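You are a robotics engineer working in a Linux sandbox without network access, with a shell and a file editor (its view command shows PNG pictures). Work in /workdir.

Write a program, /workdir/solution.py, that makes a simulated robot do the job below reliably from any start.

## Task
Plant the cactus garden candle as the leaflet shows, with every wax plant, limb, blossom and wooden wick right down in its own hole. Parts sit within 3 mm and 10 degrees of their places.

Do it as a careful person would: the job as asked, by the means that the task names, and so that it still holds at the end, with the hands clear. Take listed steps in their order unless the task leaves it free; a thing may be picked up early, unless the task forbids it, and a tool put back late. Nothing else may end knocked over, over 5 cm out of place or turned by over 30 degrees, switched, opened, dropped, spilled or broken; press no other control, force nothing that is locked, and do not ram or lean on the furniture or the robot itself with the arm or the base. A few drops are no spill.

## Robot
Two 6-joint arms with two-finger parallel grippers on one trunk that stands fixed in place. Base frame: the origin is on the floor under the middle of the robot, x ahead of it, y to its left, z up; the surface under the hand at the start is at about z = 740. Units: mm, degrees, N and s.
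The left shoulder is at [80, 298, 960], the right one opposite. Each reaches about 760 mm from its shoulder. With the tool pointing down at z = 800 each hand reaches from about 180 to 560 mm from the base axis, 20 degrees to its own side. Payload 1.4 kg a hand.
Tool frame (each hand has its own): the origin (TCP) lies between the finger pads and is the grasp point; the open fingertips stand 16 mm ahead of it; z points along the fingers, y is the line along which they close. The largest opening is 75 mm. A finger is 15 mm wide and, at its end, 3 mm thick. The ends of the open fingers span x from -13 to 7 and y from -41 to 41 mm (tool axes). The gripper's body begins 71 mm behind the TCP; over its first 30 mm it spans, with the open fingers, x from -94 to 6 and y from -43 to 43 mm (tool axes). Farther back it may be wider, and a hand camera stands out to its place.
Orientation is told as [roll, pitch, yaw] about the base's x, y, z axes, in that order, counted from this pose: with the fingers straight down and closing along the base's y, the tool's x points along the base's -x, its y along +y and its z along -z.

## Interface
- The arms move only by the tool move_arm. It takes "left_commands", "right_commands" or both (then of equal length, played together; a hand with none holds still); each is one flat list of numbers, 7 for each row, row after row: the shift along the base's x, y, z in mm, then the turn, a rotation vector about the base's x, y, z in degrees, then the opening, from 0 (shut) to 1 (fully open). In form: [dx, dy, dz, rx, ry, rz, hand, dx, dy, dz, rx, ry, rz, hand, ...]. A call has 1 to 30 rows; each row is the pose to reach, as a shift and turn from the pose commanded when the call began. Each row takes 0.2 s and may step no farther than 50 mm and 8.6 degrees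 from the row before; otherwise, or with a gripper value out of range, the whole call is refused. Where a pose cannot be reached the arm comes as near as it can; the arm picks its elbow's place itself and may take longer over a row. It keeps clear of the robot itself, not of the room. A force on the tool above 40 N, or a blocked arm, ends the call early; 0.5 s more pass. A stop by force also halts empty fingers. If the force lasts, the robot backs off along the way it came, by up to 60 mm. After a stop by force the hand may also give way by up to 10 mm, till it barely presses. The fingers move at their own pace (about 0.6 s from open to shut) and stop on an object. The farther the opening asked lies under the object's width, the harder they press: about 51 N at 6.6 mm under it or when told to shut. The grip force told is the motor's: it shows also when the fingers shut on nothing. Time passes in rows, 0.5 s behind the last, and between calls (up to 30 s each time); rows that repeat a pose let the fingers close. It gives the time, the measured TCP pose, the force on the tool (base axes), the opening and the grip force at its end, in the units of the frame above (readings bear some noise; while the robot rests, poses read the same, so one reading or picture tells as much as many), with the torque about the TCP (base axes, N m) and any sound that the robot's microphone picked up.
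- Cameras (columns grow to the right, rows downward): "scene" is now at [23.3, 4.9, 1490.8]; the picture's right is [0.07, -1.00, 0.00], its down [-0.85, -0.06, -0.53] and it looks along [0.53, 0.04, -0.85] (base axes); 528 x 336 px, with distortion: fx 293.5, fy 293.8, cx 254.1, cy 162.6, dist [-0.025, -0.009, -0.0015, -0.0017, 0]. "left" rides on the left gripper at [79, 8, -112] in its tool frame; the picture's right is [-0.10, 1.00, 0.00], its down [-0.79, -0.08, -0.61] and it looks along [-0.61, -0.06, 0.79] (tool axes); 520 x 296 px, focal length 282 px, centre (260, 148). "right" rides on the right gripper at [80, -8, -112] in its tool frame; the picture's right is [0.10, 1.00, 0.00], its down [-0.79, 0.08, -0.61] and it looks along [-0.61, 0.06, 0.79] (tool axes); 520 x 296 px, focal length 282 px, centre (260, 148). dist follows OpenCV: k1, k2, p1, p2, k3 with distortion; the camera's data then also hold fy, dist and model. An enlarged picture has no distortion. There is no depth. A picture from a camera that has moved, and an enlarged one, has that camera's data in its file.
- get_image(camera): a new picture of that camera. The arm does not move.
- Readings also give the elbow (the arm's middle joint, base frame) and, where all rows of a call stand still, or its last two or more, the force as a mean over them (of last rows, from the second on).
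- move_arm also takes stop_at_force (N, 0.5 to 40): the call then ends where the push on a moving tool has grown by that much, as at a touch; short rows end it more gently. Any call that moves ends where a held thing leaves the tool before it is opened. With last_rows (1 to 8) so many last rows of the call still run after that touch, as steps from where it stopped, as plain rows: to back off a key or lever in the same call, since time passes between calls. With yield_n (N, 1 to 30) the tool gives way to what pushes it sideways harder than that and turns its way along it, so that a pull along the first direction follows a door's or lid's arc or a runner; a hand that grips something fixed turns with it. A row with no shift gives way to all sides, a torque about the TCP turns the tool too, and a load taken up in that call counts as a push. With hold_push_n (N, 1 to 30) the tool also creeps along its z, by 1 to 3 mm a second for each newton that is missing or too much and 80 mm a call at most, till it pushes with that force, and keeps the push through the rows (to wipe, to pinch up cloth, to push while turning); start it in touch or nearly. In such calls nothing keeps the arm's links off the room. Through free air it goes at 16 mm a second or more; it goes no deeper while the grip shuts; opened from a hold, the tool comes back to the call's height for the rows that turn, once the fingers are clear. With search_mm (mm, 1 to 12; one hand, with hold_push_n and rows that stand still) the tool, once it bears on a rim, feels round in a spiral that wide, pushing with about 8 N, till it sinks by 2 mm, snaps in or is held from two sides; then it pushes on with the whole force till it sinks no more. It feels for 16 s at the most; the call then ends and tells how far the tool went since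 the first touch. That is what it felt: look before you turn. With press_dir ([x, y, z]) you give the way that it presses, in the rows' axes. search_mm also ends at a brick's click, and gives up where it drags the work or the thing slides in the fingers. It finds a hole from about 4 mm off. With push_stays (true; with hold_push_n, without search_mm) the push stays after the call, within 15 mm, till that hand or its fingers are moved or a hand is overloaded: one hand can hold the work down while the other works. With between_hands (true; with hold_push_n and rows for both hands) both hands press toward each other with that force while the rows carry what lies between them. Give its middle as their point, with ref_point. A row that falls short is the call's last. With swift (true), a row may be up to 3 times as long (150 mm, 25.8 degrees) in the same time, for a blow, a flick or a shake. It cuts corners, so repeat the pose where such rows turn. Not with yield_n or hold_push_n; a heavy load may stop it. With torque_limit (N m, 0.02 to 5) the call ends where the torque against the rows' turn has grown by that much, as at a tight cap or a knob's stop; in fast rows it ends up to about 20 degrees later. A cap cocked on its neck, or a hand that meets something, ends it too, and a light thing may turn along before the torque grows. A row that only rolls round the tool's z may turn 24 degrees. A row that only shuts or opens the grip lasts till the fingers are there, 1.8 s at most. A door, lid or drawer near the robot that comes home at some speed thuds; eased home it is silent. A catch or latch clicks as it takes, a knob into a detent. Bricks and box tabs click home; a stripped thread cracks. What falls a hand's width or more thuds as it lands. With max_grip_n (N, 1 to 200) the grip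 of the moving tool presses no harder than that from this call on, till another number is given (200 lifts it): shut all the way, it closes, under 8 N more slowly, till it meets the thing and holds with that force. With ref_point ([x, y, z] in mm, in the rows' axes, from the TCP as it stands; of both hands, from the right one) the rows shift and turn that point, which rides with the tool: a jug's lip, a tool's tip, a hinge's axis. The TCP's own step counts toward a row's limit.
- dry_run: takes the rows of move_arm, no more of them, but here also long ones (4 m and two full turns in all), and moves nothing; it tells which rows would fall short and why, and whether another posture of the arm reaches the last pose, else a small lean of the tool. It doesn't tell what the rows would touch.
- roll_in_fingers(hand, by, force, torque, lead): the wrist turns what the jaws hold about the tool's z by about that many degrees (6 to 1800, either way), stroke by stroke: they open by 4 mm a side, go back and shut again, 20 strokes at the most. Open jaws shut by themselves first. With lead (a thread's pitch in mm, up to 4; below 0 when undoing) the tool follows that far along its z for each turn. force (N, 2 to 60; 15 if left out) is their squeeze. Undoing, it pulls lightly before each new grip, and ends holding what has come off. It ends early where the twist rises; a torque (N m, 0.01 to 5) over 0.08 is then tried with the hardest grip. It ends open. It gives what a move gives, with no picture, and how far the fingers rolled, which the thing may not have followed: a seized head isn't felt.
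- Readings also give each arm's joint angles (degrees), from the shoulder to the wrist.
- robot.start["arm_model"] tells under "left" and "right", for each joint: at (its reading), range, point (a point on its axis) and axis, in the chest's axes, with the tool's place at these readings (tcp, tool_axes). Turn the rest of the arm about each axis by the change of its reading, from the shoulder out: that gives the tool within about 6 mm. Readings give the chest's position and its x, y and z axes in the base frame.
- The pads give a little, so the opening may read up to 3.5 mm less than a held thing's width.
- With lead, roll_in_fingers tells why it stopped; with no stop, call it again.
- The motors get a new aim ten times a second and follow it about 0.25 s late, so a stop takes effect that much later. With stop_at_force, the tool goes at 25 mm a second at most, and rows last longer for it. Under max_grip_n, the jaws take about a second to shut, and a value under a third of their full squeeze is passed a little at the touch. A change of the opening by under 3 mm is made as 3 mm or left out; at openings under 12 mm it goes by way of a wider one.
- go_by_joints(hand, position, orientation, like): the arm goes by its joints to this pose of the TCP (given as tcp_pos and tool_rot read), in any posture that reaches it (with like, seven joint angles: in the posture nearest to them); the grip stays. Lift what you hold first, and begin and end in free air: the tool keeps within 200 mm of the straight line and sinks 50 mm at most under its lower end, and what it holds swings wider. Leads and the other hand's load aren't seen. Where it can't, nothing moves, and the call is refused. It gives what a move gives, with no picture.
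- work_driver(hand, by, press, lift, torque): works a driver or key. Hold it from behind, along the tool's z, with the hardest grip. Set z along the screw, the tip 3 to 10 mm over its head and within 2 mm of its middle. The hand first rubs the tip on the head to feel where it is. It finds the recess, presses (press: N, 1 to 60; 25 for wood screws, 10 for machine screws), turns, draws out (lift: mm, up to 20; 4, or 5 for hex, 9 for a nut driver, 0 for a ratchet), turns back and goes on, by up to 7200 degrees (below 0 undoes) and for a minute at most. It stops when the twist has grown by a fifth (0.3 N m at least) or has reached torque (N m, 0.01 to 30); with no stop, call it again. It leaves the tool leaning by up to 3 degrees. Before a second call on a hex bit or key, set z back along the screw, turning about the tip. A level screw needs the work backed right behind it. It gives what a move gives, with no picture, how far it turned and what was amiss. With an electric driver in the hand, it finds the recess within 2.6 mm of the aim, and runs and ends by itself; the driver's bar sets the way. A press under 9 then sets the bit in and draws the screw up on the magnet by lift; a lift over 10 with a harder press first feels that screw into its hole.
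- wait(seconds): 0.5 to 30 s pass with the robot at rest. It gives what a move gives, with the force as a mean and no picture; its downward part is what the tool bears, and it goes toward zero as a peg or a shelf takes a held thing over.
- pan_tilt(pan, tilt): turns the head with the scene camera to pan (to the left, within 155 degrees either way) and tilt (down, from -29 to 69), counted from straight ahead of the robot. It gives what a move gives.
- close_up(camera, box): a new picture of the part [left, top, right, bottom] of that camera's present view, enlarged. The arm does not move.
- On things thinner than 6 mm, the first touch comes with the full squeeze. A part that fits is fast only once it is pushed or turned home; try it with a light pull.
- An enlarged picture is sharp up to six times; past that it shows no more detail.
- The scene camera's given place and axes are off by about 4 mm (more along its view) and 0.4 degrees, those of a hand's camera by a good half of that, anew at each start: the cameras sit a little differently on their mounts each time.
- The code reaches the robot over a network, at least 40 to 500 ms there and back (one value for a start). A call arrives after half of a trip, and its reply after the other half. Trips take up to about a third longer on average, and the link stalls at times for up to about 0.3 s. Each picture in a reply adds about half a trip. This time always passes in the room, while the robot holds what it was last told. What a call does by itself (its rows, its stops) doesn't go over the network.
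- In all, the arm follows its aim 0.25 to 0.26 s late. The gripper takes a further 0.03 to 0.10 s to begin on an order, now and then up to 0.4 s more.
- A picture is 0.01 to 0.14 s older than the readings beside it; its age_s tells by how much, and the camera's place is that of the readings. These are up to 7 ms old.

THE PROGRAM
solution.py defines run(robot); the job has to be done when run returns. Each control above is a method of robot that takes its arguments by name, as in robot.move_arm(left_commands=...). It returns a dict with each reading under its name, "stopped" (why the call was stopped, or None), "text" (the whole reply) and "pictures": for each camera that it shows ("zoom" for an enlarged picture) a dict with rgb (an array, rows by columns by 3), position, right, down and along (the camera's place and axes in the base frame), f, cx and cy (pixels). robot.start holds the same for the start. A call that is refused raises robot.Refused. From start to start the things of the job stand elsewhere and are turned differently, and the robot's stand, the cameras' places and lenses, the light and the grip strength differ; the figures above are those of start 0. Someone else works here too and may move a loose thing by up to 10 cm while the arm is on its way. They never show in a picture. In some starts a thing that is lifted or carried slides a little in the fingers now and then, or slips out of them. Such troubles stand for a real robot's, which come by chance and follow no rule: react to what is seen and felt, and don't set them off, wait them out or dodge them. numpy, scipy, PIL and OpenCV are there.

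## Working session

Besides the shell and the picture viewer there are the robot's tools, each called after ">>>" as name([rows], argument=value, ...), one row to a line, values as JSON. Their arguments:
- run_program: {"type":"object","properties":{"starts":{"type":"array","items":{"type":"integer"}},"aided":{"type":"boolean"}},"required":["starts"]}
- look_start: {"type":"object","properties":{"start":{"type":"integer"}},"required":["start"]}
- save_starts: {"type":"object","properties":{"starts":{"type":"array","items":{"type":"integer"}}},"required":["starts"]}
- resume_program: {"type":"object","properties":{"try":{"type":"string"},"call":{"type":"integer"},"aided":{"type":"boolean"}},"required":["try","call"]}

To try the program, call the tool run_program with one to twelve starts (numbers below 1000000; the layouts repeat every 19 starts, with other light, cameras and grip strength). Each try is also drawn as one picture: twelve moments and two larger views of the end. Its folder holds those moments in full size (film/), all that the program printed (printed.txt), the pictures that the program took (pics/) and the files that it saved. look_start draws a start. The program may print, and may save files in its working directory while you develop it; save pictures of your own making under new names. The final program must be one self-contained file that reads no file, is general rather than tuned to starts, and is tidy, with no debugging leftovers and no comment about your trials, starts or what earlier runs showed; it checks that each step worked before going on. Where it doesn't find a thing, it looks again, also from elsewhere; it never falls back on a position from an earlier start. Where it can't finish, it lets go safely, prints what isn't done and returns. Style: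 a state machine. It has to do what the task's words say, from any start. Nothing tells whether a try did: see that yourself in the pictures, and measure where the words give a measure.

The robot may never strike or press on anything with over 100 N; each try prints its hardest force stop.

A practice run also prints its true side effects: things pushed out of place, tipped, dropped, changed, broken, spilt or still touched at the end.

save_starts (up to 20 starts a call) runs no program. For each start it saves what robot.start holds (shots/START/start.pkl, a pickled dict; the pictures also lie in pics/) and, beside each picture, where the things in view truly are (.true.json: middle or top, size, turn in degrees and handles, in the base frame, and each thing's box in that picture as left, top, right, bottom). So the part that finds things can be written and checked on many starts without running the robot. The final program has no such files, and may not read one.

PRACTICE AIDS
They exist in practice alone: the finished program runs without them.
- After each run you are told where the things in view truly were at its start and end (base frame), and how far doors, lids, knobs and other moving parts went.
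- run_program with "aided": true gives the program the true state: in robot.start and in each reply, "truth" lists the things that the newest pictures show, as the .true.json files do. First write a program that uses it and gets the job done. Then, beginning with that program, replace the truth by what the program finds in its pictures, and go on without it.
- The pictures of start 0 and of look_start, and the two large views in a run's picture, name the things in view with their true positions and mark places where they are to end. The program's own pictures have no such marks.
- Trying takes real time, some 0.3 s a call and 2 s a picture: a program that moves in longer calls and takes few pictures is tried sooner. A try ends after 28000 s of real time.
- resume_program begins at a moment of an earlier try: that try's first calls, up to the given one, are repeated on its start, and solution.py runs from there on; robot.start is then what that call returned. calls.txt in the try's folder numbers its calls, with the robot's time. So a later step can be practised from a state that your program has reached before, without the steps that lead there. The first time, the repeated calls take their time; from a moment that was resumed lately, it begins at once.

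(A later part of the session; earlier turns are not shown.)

>>> run_program(starts=[76,77,79,81,82,84,86,89,91,94])

```text
start 76: the program ran to its end; ended at 1934 s after 1610 calls; force stops 0; side effects: none; picture: runs/039_start76/film.png
truly, at the start (base frame, mm): large barrel cactus middle [566.0, 277.0, 772.0], turned -113.0 degrees; tall cactus trunk middle [442.0, 317.0, 762.0], turned -179.0 degrees; small barrel cactus middle [621.0, 489.0, 758.0], turned 138.0 degrees; large cactus pad middle [603.0, -120.0, 785.0], turned 0.0 degrees; cactus arm middle [373.0, -10.0, 769.0], turned -68.0 degrees; cactus arm middle [571.0, -229.0, 769.0], turned 14.0 degrees; small cactus pad middle [508.0, 275.0, 774.0], turned -90.0 degrees; small cactus pad middle [508.0, 350.0, 774.0], turned -90.0 degrees; pink blossom middle [471.0, 361.0, 760.0], turned 155.0 degrees; yellow blossom middle [483.0, -136.0, 760.0], turned 163.0 degrees; orange blossom middle [542.0, -162.0, 760.0], turned 151.0 degrees; purple rosette middle [360.0, -275.0, 763.0], turned 54.0 degrees; green rosette middle [419.0, 242.0, 762.0], turned 21.0 degrees; red rosette middle [336.0, 189.0, 754.0], turned 136.0 degrees; blue rosette middle [388.0, 403.0, 762.0], turned -4.0 degrees; white rosette middle [356.0, 80.0, 762.0], turned 33.0 degrees
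truly, at the end (base frame, mm): large barrel cactus middle [589.0, 178.0, 797.0], turned -132.0 degrees; tall cactus trunk middle [593.0, 85.0, 822.0], turned -90.0 degrees; small barrel cactus middle [531.0, 100.0, 792.0], turned 109.0 degrees; large cactus pad middle [593.0, -14.0, 805.0], turned -92.0 degrees; cactus arm middle [593.0, 117.0, 836.0], turned -52.0 degrees; cactus arm middle [593.0, 53.0, 848.0], turned 108.0 degrees; small cactus pad middle [594.0, 4.0, 847.0], turned 88.0 degrees; small cactus pad middle [592.0, -33.0, 847.0], turned -92.0 degrees; pink blossom middle [588.0, 178.0, 823.0], turned 156.0 degrees; yellow blossom middle [593.0, 85.0, 872.0], turned 44.0 degrees; orange blossom middle [531.0, 100.0, 813.0], turned -120.0 degrees; purple rosette middle [529.0, 192.0, 788.0], turned 74.0 degrees; green rosette middle [529.0, 148.0, 787.0], turned 10.0 degrees; red rosette middle [529.0, 52.0, 788.0], turned 99.0 degrees; blue rosette middle [529.0, 9.0, 787.0], turned -45.0 degrees; white rosette middle [529.0, -34.0, 787.0], turned 35.0 degrees
green arm pick the fingers have not closed on it @ 927
yellow blossom check_hold it is not seen in the fingers @ 1294
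orange blossom check_hold it is not seen in the fingers @ 1446
orange blossom check_hold it is not seen in the fingers @ 1449
orange blossom check_hold it is not seen in the fingers @ 1452
orange blossom check_hold it is not seen in the fingers @ 1455
orange blossom check_hold it is not seen in the fingers @ 1458
orange blossom check_hold it is not seen in the fingers @ 1461
orange blossom check_hold it is not seen in the fingers @ 1464
planted 18 missing [] real 1854 cpu 185 mem 547

start 77: the program ran to its end; ended at 1887 s after 1496 calls; force stops 0; side effects: none; picture: runs/039_start77/film.png
truly, at the start (base frame, mm): large barrel cactus middle [619.0, 114.0, 772.0], turned 89.0 degrees; tall cactus trunk middle [621.0, 225.0, 764.0], turned 0.0 degrees; small barrel cactus middle [590.0, 402.0, 759.0], turned 138.0 degrees; large cactus pad middle [653.0, -270.0, 785.0], turned 0.0 degrees; cactus arm middle [397.0, -313.0, 769.0], turned -82.0 degrees; cactus arm middle [603.0, -378.0, 769.0], turned -171.0 degrees; small cactus pad middle [558.0, 125.0, 774.0], turned -90.0 degrees; small cactus pad middle [558.0, 200.0, 774.0], turned -90.0 degrees; pink blossom middle [508.0, 231.0, 760.0], turned -109.0 degrees; yellow blossom middle [558.0, -270.0, 765.0], turned -90.0 degrees; orange blossom middle [519.0, -350.0, 760.0], turned 123.0 degrees; purple rosette middle [476.0, -218.0, 763.0], turned -139.0 degrees; green rosette middle [469.0, -71.0, 762.0], turned -157.0 degrees; red rosette middle [470.0, 315.0, 763.0], turned -23.0 degrees; blue rosette middle [458.0, 88.0, 762.0], turned -88.0 degrees; white rosette middle [493.0, 33.0, 762.0], turned -71.0 degrees
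truly, at the end (base frame, mm): large barrel cactus middle [639.0, 28.0, 797.0], turned 73.0 degrees; tall cactus trunk middle [643.0, -65.0, 822.0], turned -92.0 degrees; small barrel cactus middle [581.0, -50.0, 792.0], turned -134.0 degrees; large cactus pad middle [643.0, -164.0, 805.0], turned -88.0 degrees; cactus arm middle [644.0, -33.0, 836.0], turned -105.0 degrees; cactus arm middle [642.0, -97.0, 848.0], turned -136.0 degrees; small cactus pad middle [643.0, -145.0, 847.0], turned 91.0 degrees; small cactus pad middle [643.0, -182.0, 847.0], turned -88.0 degrees; pink blossom middle [639.0, 28.0, 823.0], turned -121.0 degrees; yellow blossom middle [643.0, -65.0, 872.0], turned -151.0 degrees; orange blossom middle [581.0, -50.0, 813.0], turned 161.0 degrees; purple rosette middle [579.0, 42.0, 788.0], turned -107.0 degrees; green rosette middle [579.0, -2.0, 787.0], turned -148.0 degrees; red rosette middle [579.0, -98.0, 788.0], turned -5.0 degrees; blue rosette middle [579.0, -141.0, 787.0], turned -119.0 degrees; white rosette middle [579.0, -184.0, 787.0], turned -56.0 degrees
planted 18 missing [] real 1919 cpu 182 mem 526

start 79: the program ran to its end; ended at 1695 s after 1394 calls; force stops 0; side effects: none; picture: runs/039_start79/film.png
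truly, at the start (base frame, mm): large barrel cactus middle [760.0, 214.0, 763.0], turned 134.0 degrees; tall cactus trunk middle [560.0, 291.0, 763.0], turned 51.0 degrees; small barrel cactus middle [798.0, 313.0, 756.0], turned -163.0 degrees; large cactus pad middle [653.0, -220.0, 785.0], turned 0.0 degrees; cactus arm middle [500.0, -359.0, 769.0], turned -113.0 degrees; cactus arm middle [490.0, -150.0, 769.0], turned 168.0 degrees; small cactus pad middle [558.0, 175.0, 774.0], turned -90.0 degrees; small cactus pad middle [558.0, 250.0, 774.0], turned -90.0 degrees; pink blossom middle [525.0, 249.0, 760.0], turned -128.0 degrees; yellow blossom middle [601.0, -209.0, 760.0], turned -59.0 degrees; orange blossom middle [612.0, -277.0, 760.0], turned 66.0 degrees; purple rosette middle [415.0, -199.0, 763.0], turned 35.0 degrees; green rosette middle [702.0, 388.0, 753.0], turned 60.0 degrees; red rosette middle [394.0, 170.0, 763.0], turned -71.0 degrees; blue rosette middle [555.0, 376.0, 762.0], turned 178.0 degrees; white rosette middle [396.0, 38.0, 762.0], turned 111.0 degrees
truly, at the end (base frame, mm): large barrel cactus middle [639.0, 78.0, 797.0], turned -48.0 degrees; tall cactus trunk middle [643.0, -15.0, 822.0], turned -90.0 degrees; small barrel cactus middle [581.0, 0.0, 792.0], turned 146.0 degrees; large cactus pad middle [643.0, -114.0, 805.0], turned -90.0 degrees; cactus arm middle [643.0, -47.0, 848.0], turned -91.0 degrees; cactus arm middle [643.0, 17.0, 836.0], turned 148.0 degrees; small cactus pad middle [643.0, -132.0, 847.0], turned -89.0 degrees; small cactus pad middle [643.0, -96.0, 847.0], turned 90.0 degrees; pink blossom middle [639.0, 77.0, 823.0], turned -139.0 degrees; yellow blossom middle [643.0, -15.0, 872.0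], turned -37.0 degrees; orange blossom middle [580.0, 0.0, 813.0], turned 95.0 degrees; purple rosette middle [579.0, 92.0, 788.0], turned 62.0 degrees; green rosette middle [578.0, 48.0, 787.0], turned 14.0 degrees; red rosette middle [579.0, -48.0, 788.0], turned -103.0 degrees; blue rosette middle [579.0, -91.0, 787.0], turned 160.0 degrees; white rosette middle [578.0, -134.0, 787.0], turned 100.0 degrees
planted 18 missing [] real 1767 cpu 179 mem 547

start 81: the program ran to its end; ended at 1875 s after 1343 calls; force stops 0; side effects: none; picture: runs/039_start81/film.png
truly, at the start (base frame, mm): large barrel cactus middle [603.0, 280.0, 777.0], turned -90.0 degrees; tall cactus trunk middle [603.0, 355.0, 802.0], turned 0.0 degrees; small barrel cactus middle [697.0, 529.0, 758.0], turned 91.0 degrees; large cactus pad middle [603.0, -120.0, 785.0], turned 0.0 degrees; cactus arm middle [518.0, -219.0, 769.0], turned 130.0 degrees; cactus arm middle [660.0, -158.0, 769.0], turned 102.0 degrees; small cactus pad middle [508.0, 275.0, 774.0], turned -90.0 degrees; small cactus pad middle [508.0, 350.0, 774.0], turned -90.0 degrees; pink blossom middle [539.0, 388.0, 760.0], turned -13.0 degrees; yellow blossom middle [439.0, -78.0, 760.0], turned -12.0 degrees; orange blossom middle [515.0, -167.0, 760.0], turned 11.0 degrees; purple rosette middle [547.0, -284.0, 763.0], turned 151.0 degrees; green rosette middle [411.0, 95.0, 762.0], turned -33.0 degrees; red rosette middle [521.0, 484.0, 754.0], turned 134.0 degrees; blue rosette middle [417.0, 318.0, 762.0], turned 18.0 degrees; white rosette middle [383.0, -151.0, 762.0], turned -122.0 degrees
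truly, at the end (base frame, mm): large barrel cactus middle [589.0, 178.0, 797.0], turned -119.0 degrees; tall cactus trunk middle [593.0, 85.0, 822.0], turned -90.0 degrees; small barrel cactus middle [531.0, 100.0, 792.0], turned -130.0 degrees; large cactus pad middle [593.0, -14.0, 805.0], turned -92.0 degrees; cactus arm middle [593.0, 117.0, 836.0], turned 152.0 degrees; cactus arm middle [593.0, 54.0, 848.0], turned 112.0 degrees; small cactus pad middle [594.0, 6.0, 848.0], turned 88.0 degrees; small cactus pad middle [593.0, -32.0, 847.0], turned -92.0 degrees; yellow blossom middle [593.0, 85.0, 872.0], turned 11.0 degrees; orange blossom middle [531.0, 100.0, 813.0], turned -28.0 degrees; purple rosette middle [529.0, 192.0, 788.0], turned 180.0 degrees; green rosette middle [528.0, 148.0, 787.0], turned -18.0 degrees; red rosette middle [529.0, 52.0, 788.0], turned 109.0 degrees; blue rosette middle [528.0, 9.0, 787.0], turned -45.0 degrees; white rosette middle [529.0, -34.0, 787.0], turned -113.0 degrees; wooden wick middle [565.0, 32.0, 789.0], turned -90.0 degrees
planted 18 missing [] real 1823 cpu 168 mem 573

start 82: the program ran to its end; ended at 3714 s after 2683 calls; force stops 0; side effects: none; picture: runs/039_start82/film.png
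truly, at the start (base frame, mm): large barrel cactus middle [653.0, 280.0, 777.0], turned -90.0 degrees; tall cactus trunk middle [436.0, 389.0, 765.0], turned -61.0 degrees; small barrel cactus middle [588.0, 411.0, 767.0], turned 107.0 degrees; large cactus pad middle [653.0, -120.0, 785.0], turned 0.0 degrees; cactus arm middle [484.0, -163.0, 769.0], turned -142.0 degrees; cactus arm middle [436.0, -100.0, 769.0], turned -159.0 degrees; small cactus pad middle [558.0, 275.0, 774.0], turned -90.0 degrees; small cactus pad middle [558.0, 350.0, 774.0], turned -90.0 degrees; pink blossom middle [509.0, 457.0, 760.0], turned 21.0 degrees; yellow blossom middle [495.0, -34.0, 760.0], turned -38.0 degrees; orange blossom middle [504.0, -212.0, 760.0], turned -66.0 degrees; purple rosette middle [703.0, -298.0, 763.0], turned 67.0 degrees; green rosette middle [394.0, 199.0, 762.0], turned 27.0 degrees; red rosette middle [486.0, 220.0, 763.0], turned -141.0 degrees; blue rosette middle [484.0, 457.0, 760.0], turned -173.0 degrees; white rosette middle [398.0, -259.0, 762.0], turned -142.0 degrees
truly, at the end (base frame, mm): large barrel cactus middle [639.0, 178.0, 797.0], turned -99.0 degrees; tall cactus trunk middle [643.0, 85.0, 822.0], turned -90.0 degrees; small barrel cactus middle [581.0, 100.0, 792.0], turned 77.0 degrees; large cactus pad middle [643.0, -14.0, 805.0], turned -92.0 degrees; cactus arm middle [643.0, 118.0, 836.0], turned -120.0 degrees; cactus arm middle [643.0, 54.0, 848.0], turned -161.0 degrees; small cactus pad middle [644.0, 4.0, 847.0], turned 88.0 degrees; small cactus pad middle [642.0, -32.0, 847.0], turned -93.0 degrees; pink blossom middle [639.0, 178.0, 823.0], turned 134.0 degrees; yellow blossom middle [644.0, 86.0, 872.0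], turned -58.0 degrees; orange blossom middle [580.0, 100.0, 813.0], turned -35.0 degrees; purple rosette middle [579.0, 192.0, 788.0], turned 50.0 degrees; green rosette middle [579.0, 148.0, 787.0], turned 33.0 degrees; red rosette middle [579.0, 52.0, 788.0], turned -154.0 degrees; blue rosette middle [579.0, 9.0, 787.0], turned 132.0 degrees; white rosette middle [462.0, 33.0, 762.0], turned 123.0 degrees
white pale rosette check_hold it is not seen in the fingers @ 976
white pale rosette check_hold it is not seen in the fingers @ 986
white pale rosette check_hold it is not seen in the fingers @ 993
white pale rosette check_hold it is not seen in the fingers @ 1000
white pale rosette check_hold it is not seen in the fingers @ 1007
white pale rosette check_hold it is not seen in the fingers @ 1014
white pale rosette check_hold it is not seen in the fingers @ 1021
yellow blossom pick it is not seen before the fingers @ 2400
planted 17 missing ['white pale rosette'] real 2975 cpu 298 mem 563

start 84: the program ran to its end; ended at 4346 s after 3279 calls; force stops 0; side effects: garden trunk on the floor; picture: runs/039_start84/film.png
truly, at the start (base frame, mm): large barrel cactus middle [693.0, 172.0, 763.0], turned 164.0 degrees; tall cactus trunk middle [363.0, 71.0, 762.0], turned 35.0 degrees; small barrel cactus middle [564.0, 207.0, 767.0], turned 12.0 degrees; large cactus pad middle [603.0, -220.0, 785.0], turned 0.0 degrees; cactus arm middle [593.0, -256.0, 769.0], turned 37.0 degrees; cactus arm middle [437.0, -416.0, 769.0], turned 116.0 degrees; small cactus pad middle [508.0, 175.0, 774.0], turned -90.0 degrees; small cactus pad middle [508.0, 250.0, 774.0], turned -90.0 degrees; pink blossom middle [473.0, 345.0, 760.0], turned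 103.0 degrees; yellow blossom middle [450.0, -234.0, 760.0], turned -122.0 degrees; orange blossom middle [452.0, -286.0, 760.0], turned 171.0 degrees; purple rosette middle [649.0, -369.0, 763.0], turned -153.0 degrees; green rosette middle [634.0, 232.0, 760.0], turned -106.0 degrees; red rosette middle [443.0, 203.0, 763.0], turned 77.0 degrees; blue rosette middle [357.0, 236.0, 762.0], turned 30.0 degrees; white rosette middle [485.0, -413.0, 762.0], turned 11.0 degrees
truly, at the end (base frame, mm): large barrel cactus middle [589.0, 78.0, 797.0], turned 122.0 degrees; small barrel cactus middle [530.0, 0.0, 792.0], turned -12.0 degrees; large cactus pad middle [593.0, -114.0, 805.0], turned -87.0 degrees; cactus arm middle [593.0, -256.0, 769.0], turned 37.0 degrees; cactus arm middle [437.0, -416.0, 769.0], turned 116.0 degrees; small cactus pad middle [594.0, -132.0, 847.0], turned -87.0 degrees; small cactus pad middle [592.0, -96.0, 847.0], turned 93.0 degrees; pink blossom middle [588.0, 78.0, 823.0], turned 75.0 degrees; yellow blossom middle [450.0, -234.0, 760.0], turned -122.0 degrees; orange blossom middle [530.0, 0.0, 813.0], turned -167.0 degrees; purple rosette middle [529.0, 92.0, 788.0], turned -110.0 degrees; green rosette middle [529.0, 48.0, 787.0], turned 73.0 degrees; red rosette middle [529.0, -48.0, 788.0], turned 57.0 degrees; blue rosette middle [529.0, -91.0, 787.0], turned -2.0 degrees; white rosette middle [529.0, -134.0, 787.0], turned 127.0 degrees; wooden wick middle [565.0, 35.0, 789.0], turned -90.0 degrees
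green trunk pick the right arm did not get through: stopped in row 5 (right hand): the held thing left the  @ 344
planted 14 missing ['green trunk', 'green arm', 'green arm', 'yellow blossom'] real 3072 cpu 243 mem 538

start 86: the program ran to its end; ended at 2338 s after 1408 calls; force stops 0; side effects: none; picture: runs/039_start86/film.png
truly, at the start (base frame, mm): large barrel cactus middle [653.0, 180.0, 777.0], turned -90.0 degrees; tall cactus trunk middle [698.0, 252.0, 762.0], turned -52.0 degrees; small barrel cactus middle [662.0, 387.0, 758.0], turned 106.0 degrees; large cactus pad middle [653.0, -220.0, 785.0], turned 0.0 degrees; cactus arm middle [560.0, -409.0, 757.0], turned 180.0 degrees; cactus arm middle [513.0, -118.0, 769.0], turned 5.0 degrees; small cactus pad middle [558.0, 175.0, 774.0], turned -90.0 degrees; small cactus pad middle [558.0, 250.0, 774.0], turned -90.0 degrees; pink blossom middle [512.0, 323.0, 760.0], turned 10.0 degrees; orange blossom middle [558.0, -295.0, 765.0], turned -90.0 degrees; purple rosette middle [384.0, -182.0, 754.0], turned -155.0 degrees; green rosette middle [429.0, 216.0, 762.0], turned -56.0 degrees; red rosette middle [439.0, -33.0, 763.0], turned -4.0 degrees; blue rosette middle [589.0, 331.0, 762.0], turned -81.0 degrees; white rosette middle [400.0, -273.0, 762.0], turned 19.0 degrees; wooden wick middle [463.0, -370.0, 769.0], turned -90.0 degrees
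truly, at the end (base frame, mm): large barrel cactus middle [639.0, 78.0, 797.0], turned -99.0 degrees; tall cactus trunk middle [643.0, -15.0, 822.0], turned -92.0 degrees; small barrel cactus middle [581.0, 0.0, 792.0], turned 73.0 degrees; large cactus pad middle [643.0, -114.0, 805.0], turned -88.0 degrees; cactus arm middle [642.0, -47.0, 848.0], turned -60.0 degrees; cactus arm middle [644.0, 17.0, 836.0], turned 1.0 degrees; small cactus pad middle [644.0, -132.0, 847.0], turned -87.0 degrees; small cactus pad middle [642.0, -96.0, 847.0], turned 92.0 degrees; pink blossom middle [639.0, 78.0, 823.0], turned 5.0 degrees; yellow blossom middle [643.0, -15.0, 872.0], turned 68.0 degrees; orange blossom middle [581.0, 0.0, 813.0], turned -115.0 degrees; purple rosette middle [578.0, 92.0, 788.0], turned -116.0 degrees; green rosette middle [579.0, 48.0, 787.0], turned -74.0 degrees; red rosette middle [579.0, -48.0, 788.0], turned -6.0 degrees; blue rosette middle [579.0, -91.0, 787.0], turned -135.0 degrees; white rosette middle [579.0, -134.0, 787.0], turned 65.0 degrees
pink blossom pick it is not seen before the fingers @ 1142
planted 18 missing [] real 2132 cpu 176 mem 536

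start 89: the program ran to its end; ended at 1769 s after 1400 calls; force stops 0; side effects: none; picture: runs/039_start89/film.png
truly, at the start (base frame, mm): large barrel cactus middle [544.0, 169.0, 772.0], turned -83.0 degrees; tall cactus trunk middle [646.0, 256.0, 762.0], turned 142.0 degrees; small barrel cactus middle [652.0, 370.0, 767.0], turned 66.0 degrees; large cactus pad middle [603.0, -220.0, 785.0], turned 0.0 degrees; cactus arm middle [414.0, -259.0, 757.0], turned -1.0 degrees; small cactus pad middle [508.0, 175.0, 774.0], turned -90.0 degrees; small cactus pad middle [508.0, 250.0, 774.0], turned -90.0 degrees; pink blossom middle [461.0, 281.0, 760.0], turned 62.0 degrees; yellow blossom middle [440.0, -153.0, 760.0], turned -171.0 degrees; orange blossom middle [439.0, -314.0, 760.0], turned 93.0 degrees; purple rosette middle [486.0, -402.0, 763.0], turned 0.0 degrees; green rosette middle [378.0, -58.0, 762.0], turned 11.0 degrees; red rosette middle [459.0, 116.0, 763.0], turned 112.0 degrees; blue rosette middle [372.0, 83.0, 762.0], turned -32.0 degrees; white rosette middle [363.0, -289.0, 762.0], turned -22.0 degrees; wooden wick middle [413.0, -295.0, 769.0], turned -90.0 degrees
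truly, at the end (base frame, mm): large barrel cactus middle [589.0, 78.0, 797.0], turned -28.0 degrees; tall cactus trunk middle [593.0, -15.0, 822.0], turned -90.0 degrees; small barrel cactus middle [531.0, 0.0, 792.0], turned 33.0 degrees; large cactus pad middle [593.0, -114.0, 805.0], turned -88.0 degrees; cactus arm middle [593.0, -47.0, 848.0], turned 54.0 degrees; cactus arm middle [593.0, 17.0, 836.0], turned -84.0 degrees; small cactus pad middle [594.0, -132.0, 847.0], turned -87.0 degrees; small cactus pad middle [593.0, -95.0, 847.0], turned 92.0 degrees; pink blossom middle [588.0, 78.0, 823.0], turned 50.0 degrees; yellow blossom middle [593.0, -14.0, 872.0], turned -157.0 degrees; orange blossom middle [531.0, 0.0, 813.0], turned 109.0 degrees; purple rosette middle [529.0, 92.0, 788.0], turned 30.0 degrees; green rosette middle [529.0, 48.0, 787.0], turned 31.0 degrees; red rosette middle [529.0, -48.0, 788.0], turned 91.0 degrees; blue rosette middle [530.0, -91.0, 787.0], turned 17.0 degrees; white rosette middle [529.0, -134.0, 787.0], turned -83.0 degrees
blue plump rosette pick it is not seen before the fingers @ 780
planted 18 missing [] real 1818 cpu 175 mem 558

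start 91: the program ran to its end; ended at 2469 s after 1787 calls; force stops 0; side effects: none; picture: runs/039_start91/film.png
truly, at the start (base frame, mm): large barrel cactus middle [753.0, 126.0, 763.0], turned 128.0 degrees; tall cactus trunk middle [392.0, 256.0, 765.0], turned -84.0 degrees; small barrel cactus middle [603.0, 230.0, 772.0], turned -90.0 degrees; large cactus pad middle [603.0, -320.0, 785.0], turned 0.0 degrees; cactus arm middle [476.0, -365.0, 769.0], turned 63.0 degrees; cactus arm middle [616.0, -516.0, 769.0], turned 29.0 degrees; small cactus pad middle [508.0, 75.0, 774.0], turned -90.0 degrees; small cactus pad middle [508.0, 150.0, 774.0], turned -90.0 degrees; pink blossom middle [556.0, 176.0, 760.0], turned -21.0 degrees; yellow blossom middle [456.0, -277.0, 760.0], turned 135.0 degrees; orange blossom middle [548.0, -387.0, 760.0], turned 111.0 degrees; purple rosette middle [673.0, -494.0, 754.0], turned 148.0 degrees; green rosette middle [555.0, 286.0, 753.0], turned -16.0 degrees; red rosette middle [466.0, 173.0, 763.0], turned -161.0 degrees; blue rosette middle [337.0, 46.0, 753.0], turned 15.0 degrees; white rosette middle [378.0, -381.0, 762.0], turned 174.0 degrees
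truly, at the end (base frame, mm): large barrel cactus middle [590.0, -22.0, 797.0], turned -40.0 degrees; tall cactus trunk middle [593.0, -115.0, 822.0], turned -91.0 degrees; small barrel cactus middle [531.0, -100.0, 792.0], turned -108.0 degrees; large cactus pad middle [593.0, -214.0, 805.0], turned -92.0 degrees; cactus arm middle [594.0, -83.0, 836.0], turned 49.0 degrees; cactus arm middle [593.0, -147.0, 848.0], turned -5.0 degrees; small cactus pad middle [594.0, -196.0, 847.0], turned 89.0 degrees; small cactus pad middle [592.0, -232.0, 847.0], turned -93.0 degrees; pink blossom middle [590.0, -22.0, 823.0], turned -41.0 degrees; yellow blossom middle [593.0, -115.0, 872.0], turned 163.0 degrees; orange blossom middle [531.0, -100.0, 813.0], turned -76.0 degrees; purple rosette middle [529.0, -8.0, 788.0], turned 177.0 degrees; green rosette middle [529.0, -51.0, 787.0], turned -52.0 degrees; red rosette middle [529.0, -148.0, 788.0], turned -99.0 degrees; blue rosette middle [529.0, -191.0, 787.0], turned 34.0 degrees; white rosette middle [529.0, -234.0, 787.0], turned 144.0 degrees
green trunk insert it has not gone into its hole @ 436
lime large pad hand_over it is not seen before the fingers @ 512
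green arm pick the fingers have not closed on it @ 1152
lime small pad insert it has not gone into its hole @ 1452
planted 18 missing [] real 2550 cpu 233 mem 552

start 94: the program ran to its end; ended at 1896 s after 1423 calls; force stops 0; side effects: none; picture: runs/039_start94/film.png
truly, at the start (base frame, mm): large barrel cactus middle [603.0, 180.0, 777.0], turned -90.0 degrees; tall cactus trunk middle [351.0, 363.0, 761.0], turned 75.0 degrees; small barrel cactus middle [577.0, 373.0, 767.0], turned 13.0 degrees; large cactus pad middle [603.0, -220.0, 785.0], turned 0.0 degrees; cactus arm middle [469.0, -250.0, 769.0], turned 121.0 degrees; cactus arm middle [313.0, -253.0, 748.0], turned 90.0 degrees; small cactus pad middle [508.0, 175.0, 774.0], turned -90.0 degrees; small cactus pad middle [508.0, 250.0, 774.0], turned -90.0 degrees; pink blossom middle [450.0, 389.0, 751.0], turned -22.0 degrees; yellow blossom middle [442.0, -138.0, 760.0], turned 8.0 degrees; orange blossom middle [448.0, -322.0, 760.0], turned -63.0 degrees; purple rosette middle [441.0, -76.0, 763.0], turned -57.0 degrees; green rosette middle [340.0, -53.0, 753.0], turned -58.0 degrees; red rosette middle [622.0, 303.0, 763.0], turned 136.0 degrees; blue rosette middle [613.0, 231.0, 760.0], turned -6.0 degrees; white rosette middle [458.0, -206.0, 762.0], turned -15.0 degrees
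truly, at the end (base frame, mm): large barrel cactus middle [589.0, 78.0, 797.0], turned -108.0 degrees; tall cactus trunk middle [593.0, -15.0, 822.0], turned -90.0 degrees; small barrel cactus middle [530.0, 0.0, 792.0], turned -20.0 degrees; large cactus pad middle [593.0, -114.0, 805.0], turned -88.0 degrees; cactus arm middle [593.0, 17.0, 836.0], turned 138.0 degrees; cactus arm middle [593.0, -47.0, 848.0], turned 166.0 degrees; small cactus pad middle [594.0, -132.0, 847.0], turned -85.0 degrees; small cactus pad middle [592.0, -96.0, 847.0], turned 93.0 degrees; pink blossom middle [589.0, 78.0, 823.0], turned -116.0 degrees; yellow blossom middle [593.0, -15.0, 872.0], turned 17.0 degrees; orange blossom middle [530.0, 0.0, 813.0], turned -15.0 degrees; purple rosette middle [529.0, 92.0, 788.0], turned -54.0 degrees; green rosette middle [529.0, 48.0, 787.0], turned -86.0 degrees; red rosette middle [529.0, -48.0, 788.0], turned 153.0 degrees; blue rosette middle [529.0, -91.0, 787.0], turned 55.0 degrees; white rosette middle [529.0, -134.0, 787.0], turned -82.0 degrees
planted 18 missing [] real 1915 cpu 166 mem 545
```

```bash
cd /workdir && export OMP_NUM_THREADS=1 && cat tmp/t.py; cat tmp/f.py; python tmp/t.py 039_start84 300 420 | cut -c1-230
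```

```text
import sys,re
run,a,b=sys.argv[1],int(sys.argv[2]),int(sys.argv[3]); on=False
for l in open(f'runs/{run}/trace.txt'):
    m=re.match(r'\w+ @(\d+)',l)
    if m: on=a<=int(m[1])<=b
    if on:
        l=re.sub(r' (gap  )?F \[.*','',l.rstrip()); l=re.sub(r'np.float64|array','',l); l=re.sub(r'\s+',' ',l); l=re.sub(r' cpu\d+','',l)
        l=l.replace('agree ','a').replace('clash ','c').replace('spill ','s').replace('[ ','[').replace(' ]',']').replace('part at ','')
        print(('\n' if m else ' |')+l[:190],end='')
exec(open('tmp/lib.py').read())
def loadfit(run,k):
    F=pickle.load(open(f'runs/{run}/fits/{k:03d}.pkl','rb')); V=[]
    for d in F['views']:
        d=dict(d); d['rgb']=cv2.imdecode(d['rgb'],1); v=asview(d); v.robot=list(zip(ROBOT_SOLIDS,v.robot_poses)); V.append(v)
    r=Room.__new__(Room); r.parts=[Part(*e) for e in KIT]; r.hands=[]; r.leaflet=[(LEAFLET[0],F['leaflet'])]
    for p,e in zip(r.parts,F['parts']): p.pose=e[2]
    return F,V,r,r.parts[F['part']]
def show(run,k,n=300,extra=None,rad=None):
    F,V,r,p=loadfit(run,k); ims=[]
    for v,s in zip(V,F['shifts']):
        X=apply(F['after'],MIDDLES[p.kind]); sight=r.sight(v,p.colour,p.middle(),p)
        im=draw(v,[]); im=tint(v,sight,im) if TINT else im
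        v.pose=shifted(v.pose,-v.pose[:3,:2]@s)
        im=draw(v,[(s_,F['after']) for s_ in SOLIDS[p.kind]],(0,255,255),im)
        im=crop(im,v,X,rad or SIZES[p.kind]/2+6,n); cv2.putText(im,'%d %s'%(k,str(v.hand)[0]),(3,14),0,0.5,(0,0,255),1); ims.append(im)
    return ims
TINT=True
if __name__=='__main__':
    ims=[]
    for a in sys.argv[2:]:
        if a=='-': TINT=False
        else: ims+=show(sys.argv[1],int(a))
    c=min(len(ims),4); ims+=[np.zeros_like(ims[0])]*(-len(ims)%c)
    cv2.imwrite('tmp/o.png',np.vstack([np.hstack(ims[i:i+c]) for i in range(0,len(ims),c)]))

insert @308 t374 | r creep [1.9 0.7 3.2] | r creep [1.1 1.7 3.6] | r creep [-0.2 0.5 0.8] | press 1.5 0 [-1.1 0.6 1.] | press 1.5 0 [-0.7 0.3 0.5] | press 0.5 0 [-0.7 0.5 0.9] | refit#5 green large barrel True a0.35 c0.00 s0.02 mo
release @318 t390 | refit#6 green large barrel True a0.82 c0.00 s0.00 moved [0.1 0.1 0.] [0.5 -0.2 -0.4] l(0.4)[0.1 -0.1] r(0.4)[-0.1 0.]
take_stock @324 t396 | holes 12.0 shift 0.2
choose @333 t408
pick @333 t408 green trunk right cost 6.3 lean 8 w 53 at [-222. 123. 762.] tilt 91 | r creep [1.2 1.5 2.5] | refit#7 green trunk True FAR a0.83 c0.00 s0.00 moved [0.4 2. -5.] [-8.9 1.9 -1.2] r(0.4)[-0. -0.] | r creep [0.7 1.4 2.6]
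recover @344 t436
take_stock @345 t438 | !! None ['heard: thud'] | holes 12.0 shift 0.1
```

```bash
cd /workdir && export OMP_NUM_THREADS=1 && python tmp/t.py 039_start82 900 1250 | cut -c1-230
```

```text
plan_on @901 t1316
line_up @901 t1316 cost 0.1 lean 30 to [-34. -71. 783.] | l creep [0.2 -0.5 3.6] | refit#67 blue plump rosette True a0.16 c0.00 s0.00 moved [-0.5 -0.1 -0.1] [-0.3 -0. -0.1] l(0.4)[0.3 0.1] r(0.4)[-0.1 -0.1] s(1.0)[0.3 0.4] r(0.4)[
insert @915 t1336 | l creep [0.2 -1.2 1.6] | l creep [-0.2 -0.2 -0.8] | press 1.5 0 [-0.2 1. 2.9] | press 1.5 0 [-0.1 0.9 -0.1] | press 0.5 0 [0.8 0.4 0.3] | refit#68 blue plump rosette True a0.04 c0.00 s0.00 moved [-0.1 0.2 0.6] 
release @924 t1350 | refit#69 blue plump rosette True a0.76 c0.00 s0.00 moved [0.2 0.2 0.4] [-1.8 0.6 0.3] l(1.0)[2. 0.2] r(0.3)[0. -0.]
take_stock @929 t1356 | holes 12.0 shift 0.2
choose @937 t1369
pick @937 t1369 white pale rosette left cost 1.7 lean 45 w 31 at [-214. -338. 757.] tilt 0 | l creep [-0.8 -0.6 0.3] | refit#70 white pale rosette True a0.86 c0.00 s0.00 moved [-0.4 -0.4 0.2] [0. -0.1 -0.] l(2.0)[-2. 3.2] | l cree
check_hold @947 t1394 | refit#71 white pale rosette True a0.25 c0.00 s0.07 moved [1. 0.3 3.1] [-0.2 -0.1 0.] l(1.0)[0.6 2.1]
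plan_on @950 t1394
hand_over @950 t1394 cost 13.2 w 31 | r creep [-0.7 0.3 -0.3] | refit#72 white pale rosette True a0.20 c0.00 s0.02 moved [-1.3 -2.2 1.7] [-0.2 0.1 0.1] l(0.4)[0.1 -0.3] r(2.0)[-3.6 0.4] s(1.0)[0.4 0.5] | r creep [-0.6 -0.2 -0.] | 
check_hold @965 t1428 | refit#73 white pale rosette False FAR a0.08 c0.03 s0.01 moved [-2.9 0.9 12.1] [-1.2 1. 0.5] l(0.4)[0. 0.] r(1.3)[0.1 1.5] s(1.0)[-0.4 -0.6] | refit#74 white pale rosette False a0.02 c0.04 s0.01 moved [-1.2 
recover @976 t1436
check_hold @977 t1440 | refit#75 white pale rosette False a0.03 c0.04 s0.00 moved [-1. -0.5 1.5] [-0.1 -0.1 -0.2] l(2.0)[0. 0.] r(1.3)[-0.9 1.5] s(1.0)[0.2 0.] | refit#76 white pale rosette False a0.06 c0.05 s0.00 moved [-2.6 -1.1
recover @986 t1444
check_hold @987 t1447 | refit#77 white pale rosette False a0.05 c0.04 s0.00 moved [-1.5 -0.6 0.5] [-0.1 -0. -0.4] l(0.4)[0. 0.] r(1.3)[-0.3 1.9] s(1.0)[0.1 0.] | refit#78 white pale rosette False a0.07 c0.05 s0.00 moved [-2.3 -1. 
recover @993 t1447
check_hold @994 t1452 | refit#79 white pale rosette False a0.05 c0.05 s0.00 moved [-1.3 -0.8 0.7] [-0.1 -0. -0.3] l(0.4)[0. 0.] r(1.3)[-0.5 1.7] s(1.0)[0.3 0.1] | refit#80 white pale rosette False FAR a0.10 c0.02 s0.00 moved [-5.4
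recover @1000 t1452
check_hold @1001 t1457 | refit#81 white pale rosette False a0.05 c0.05 s0.00 moved [-1.3 -0.7 0.9] [-0.1 -0. -0.3] l(0.4)[0. 0.] r(1.3)[-0.6 1.7] s(1.0)[0.3 0.1] | refit#82 white pale rosette False a0.06 c0.03 s0.00 moved [-1.6 -0
recover @1007 t1457
check_hold @1008 t1462 | refit#83 white pale rosette False a0.05 c0.05 s0.00 moved [-1.4 -0.7 0.7] [-0.1 -0. -0.3] l(0.4)[0. 0.] r(1.3)[-0.4 1.8] s(1.0)[0.2 0.1] | refit#84 white pale rosette False a0.07 c0.04 s0.00 moved [-1.1 -0
recover @1014 t1462
check_hold @1015 t1467 | refit#85 white pale rosette False a0.08 c0.03 s0.00 moved [-0.7 -0.3 1.7] [-0.1 -0. -0.3] l(0.4)[0. 0.] r(1.3)[-1. 1.2] s(1.0)[0.2 0.] | refit#86 white pale rosette False a0.06 c0.05 s0.00 moved [-2.5 -0.7
recover @1021 t1467
set_down @1022 t1473 | r creep [2. 0.3 3.6]
take_stock @1029 t1492 | holes 12.0 shift 0.2 | identify white [-149. -49. 760.] [] | identify white [-43. 23. 761.] [] | identify white [-43. -68. 761.] [] | identify white [-78. 115. 761.] [] | identify white [-43. -26. 761.] []
```

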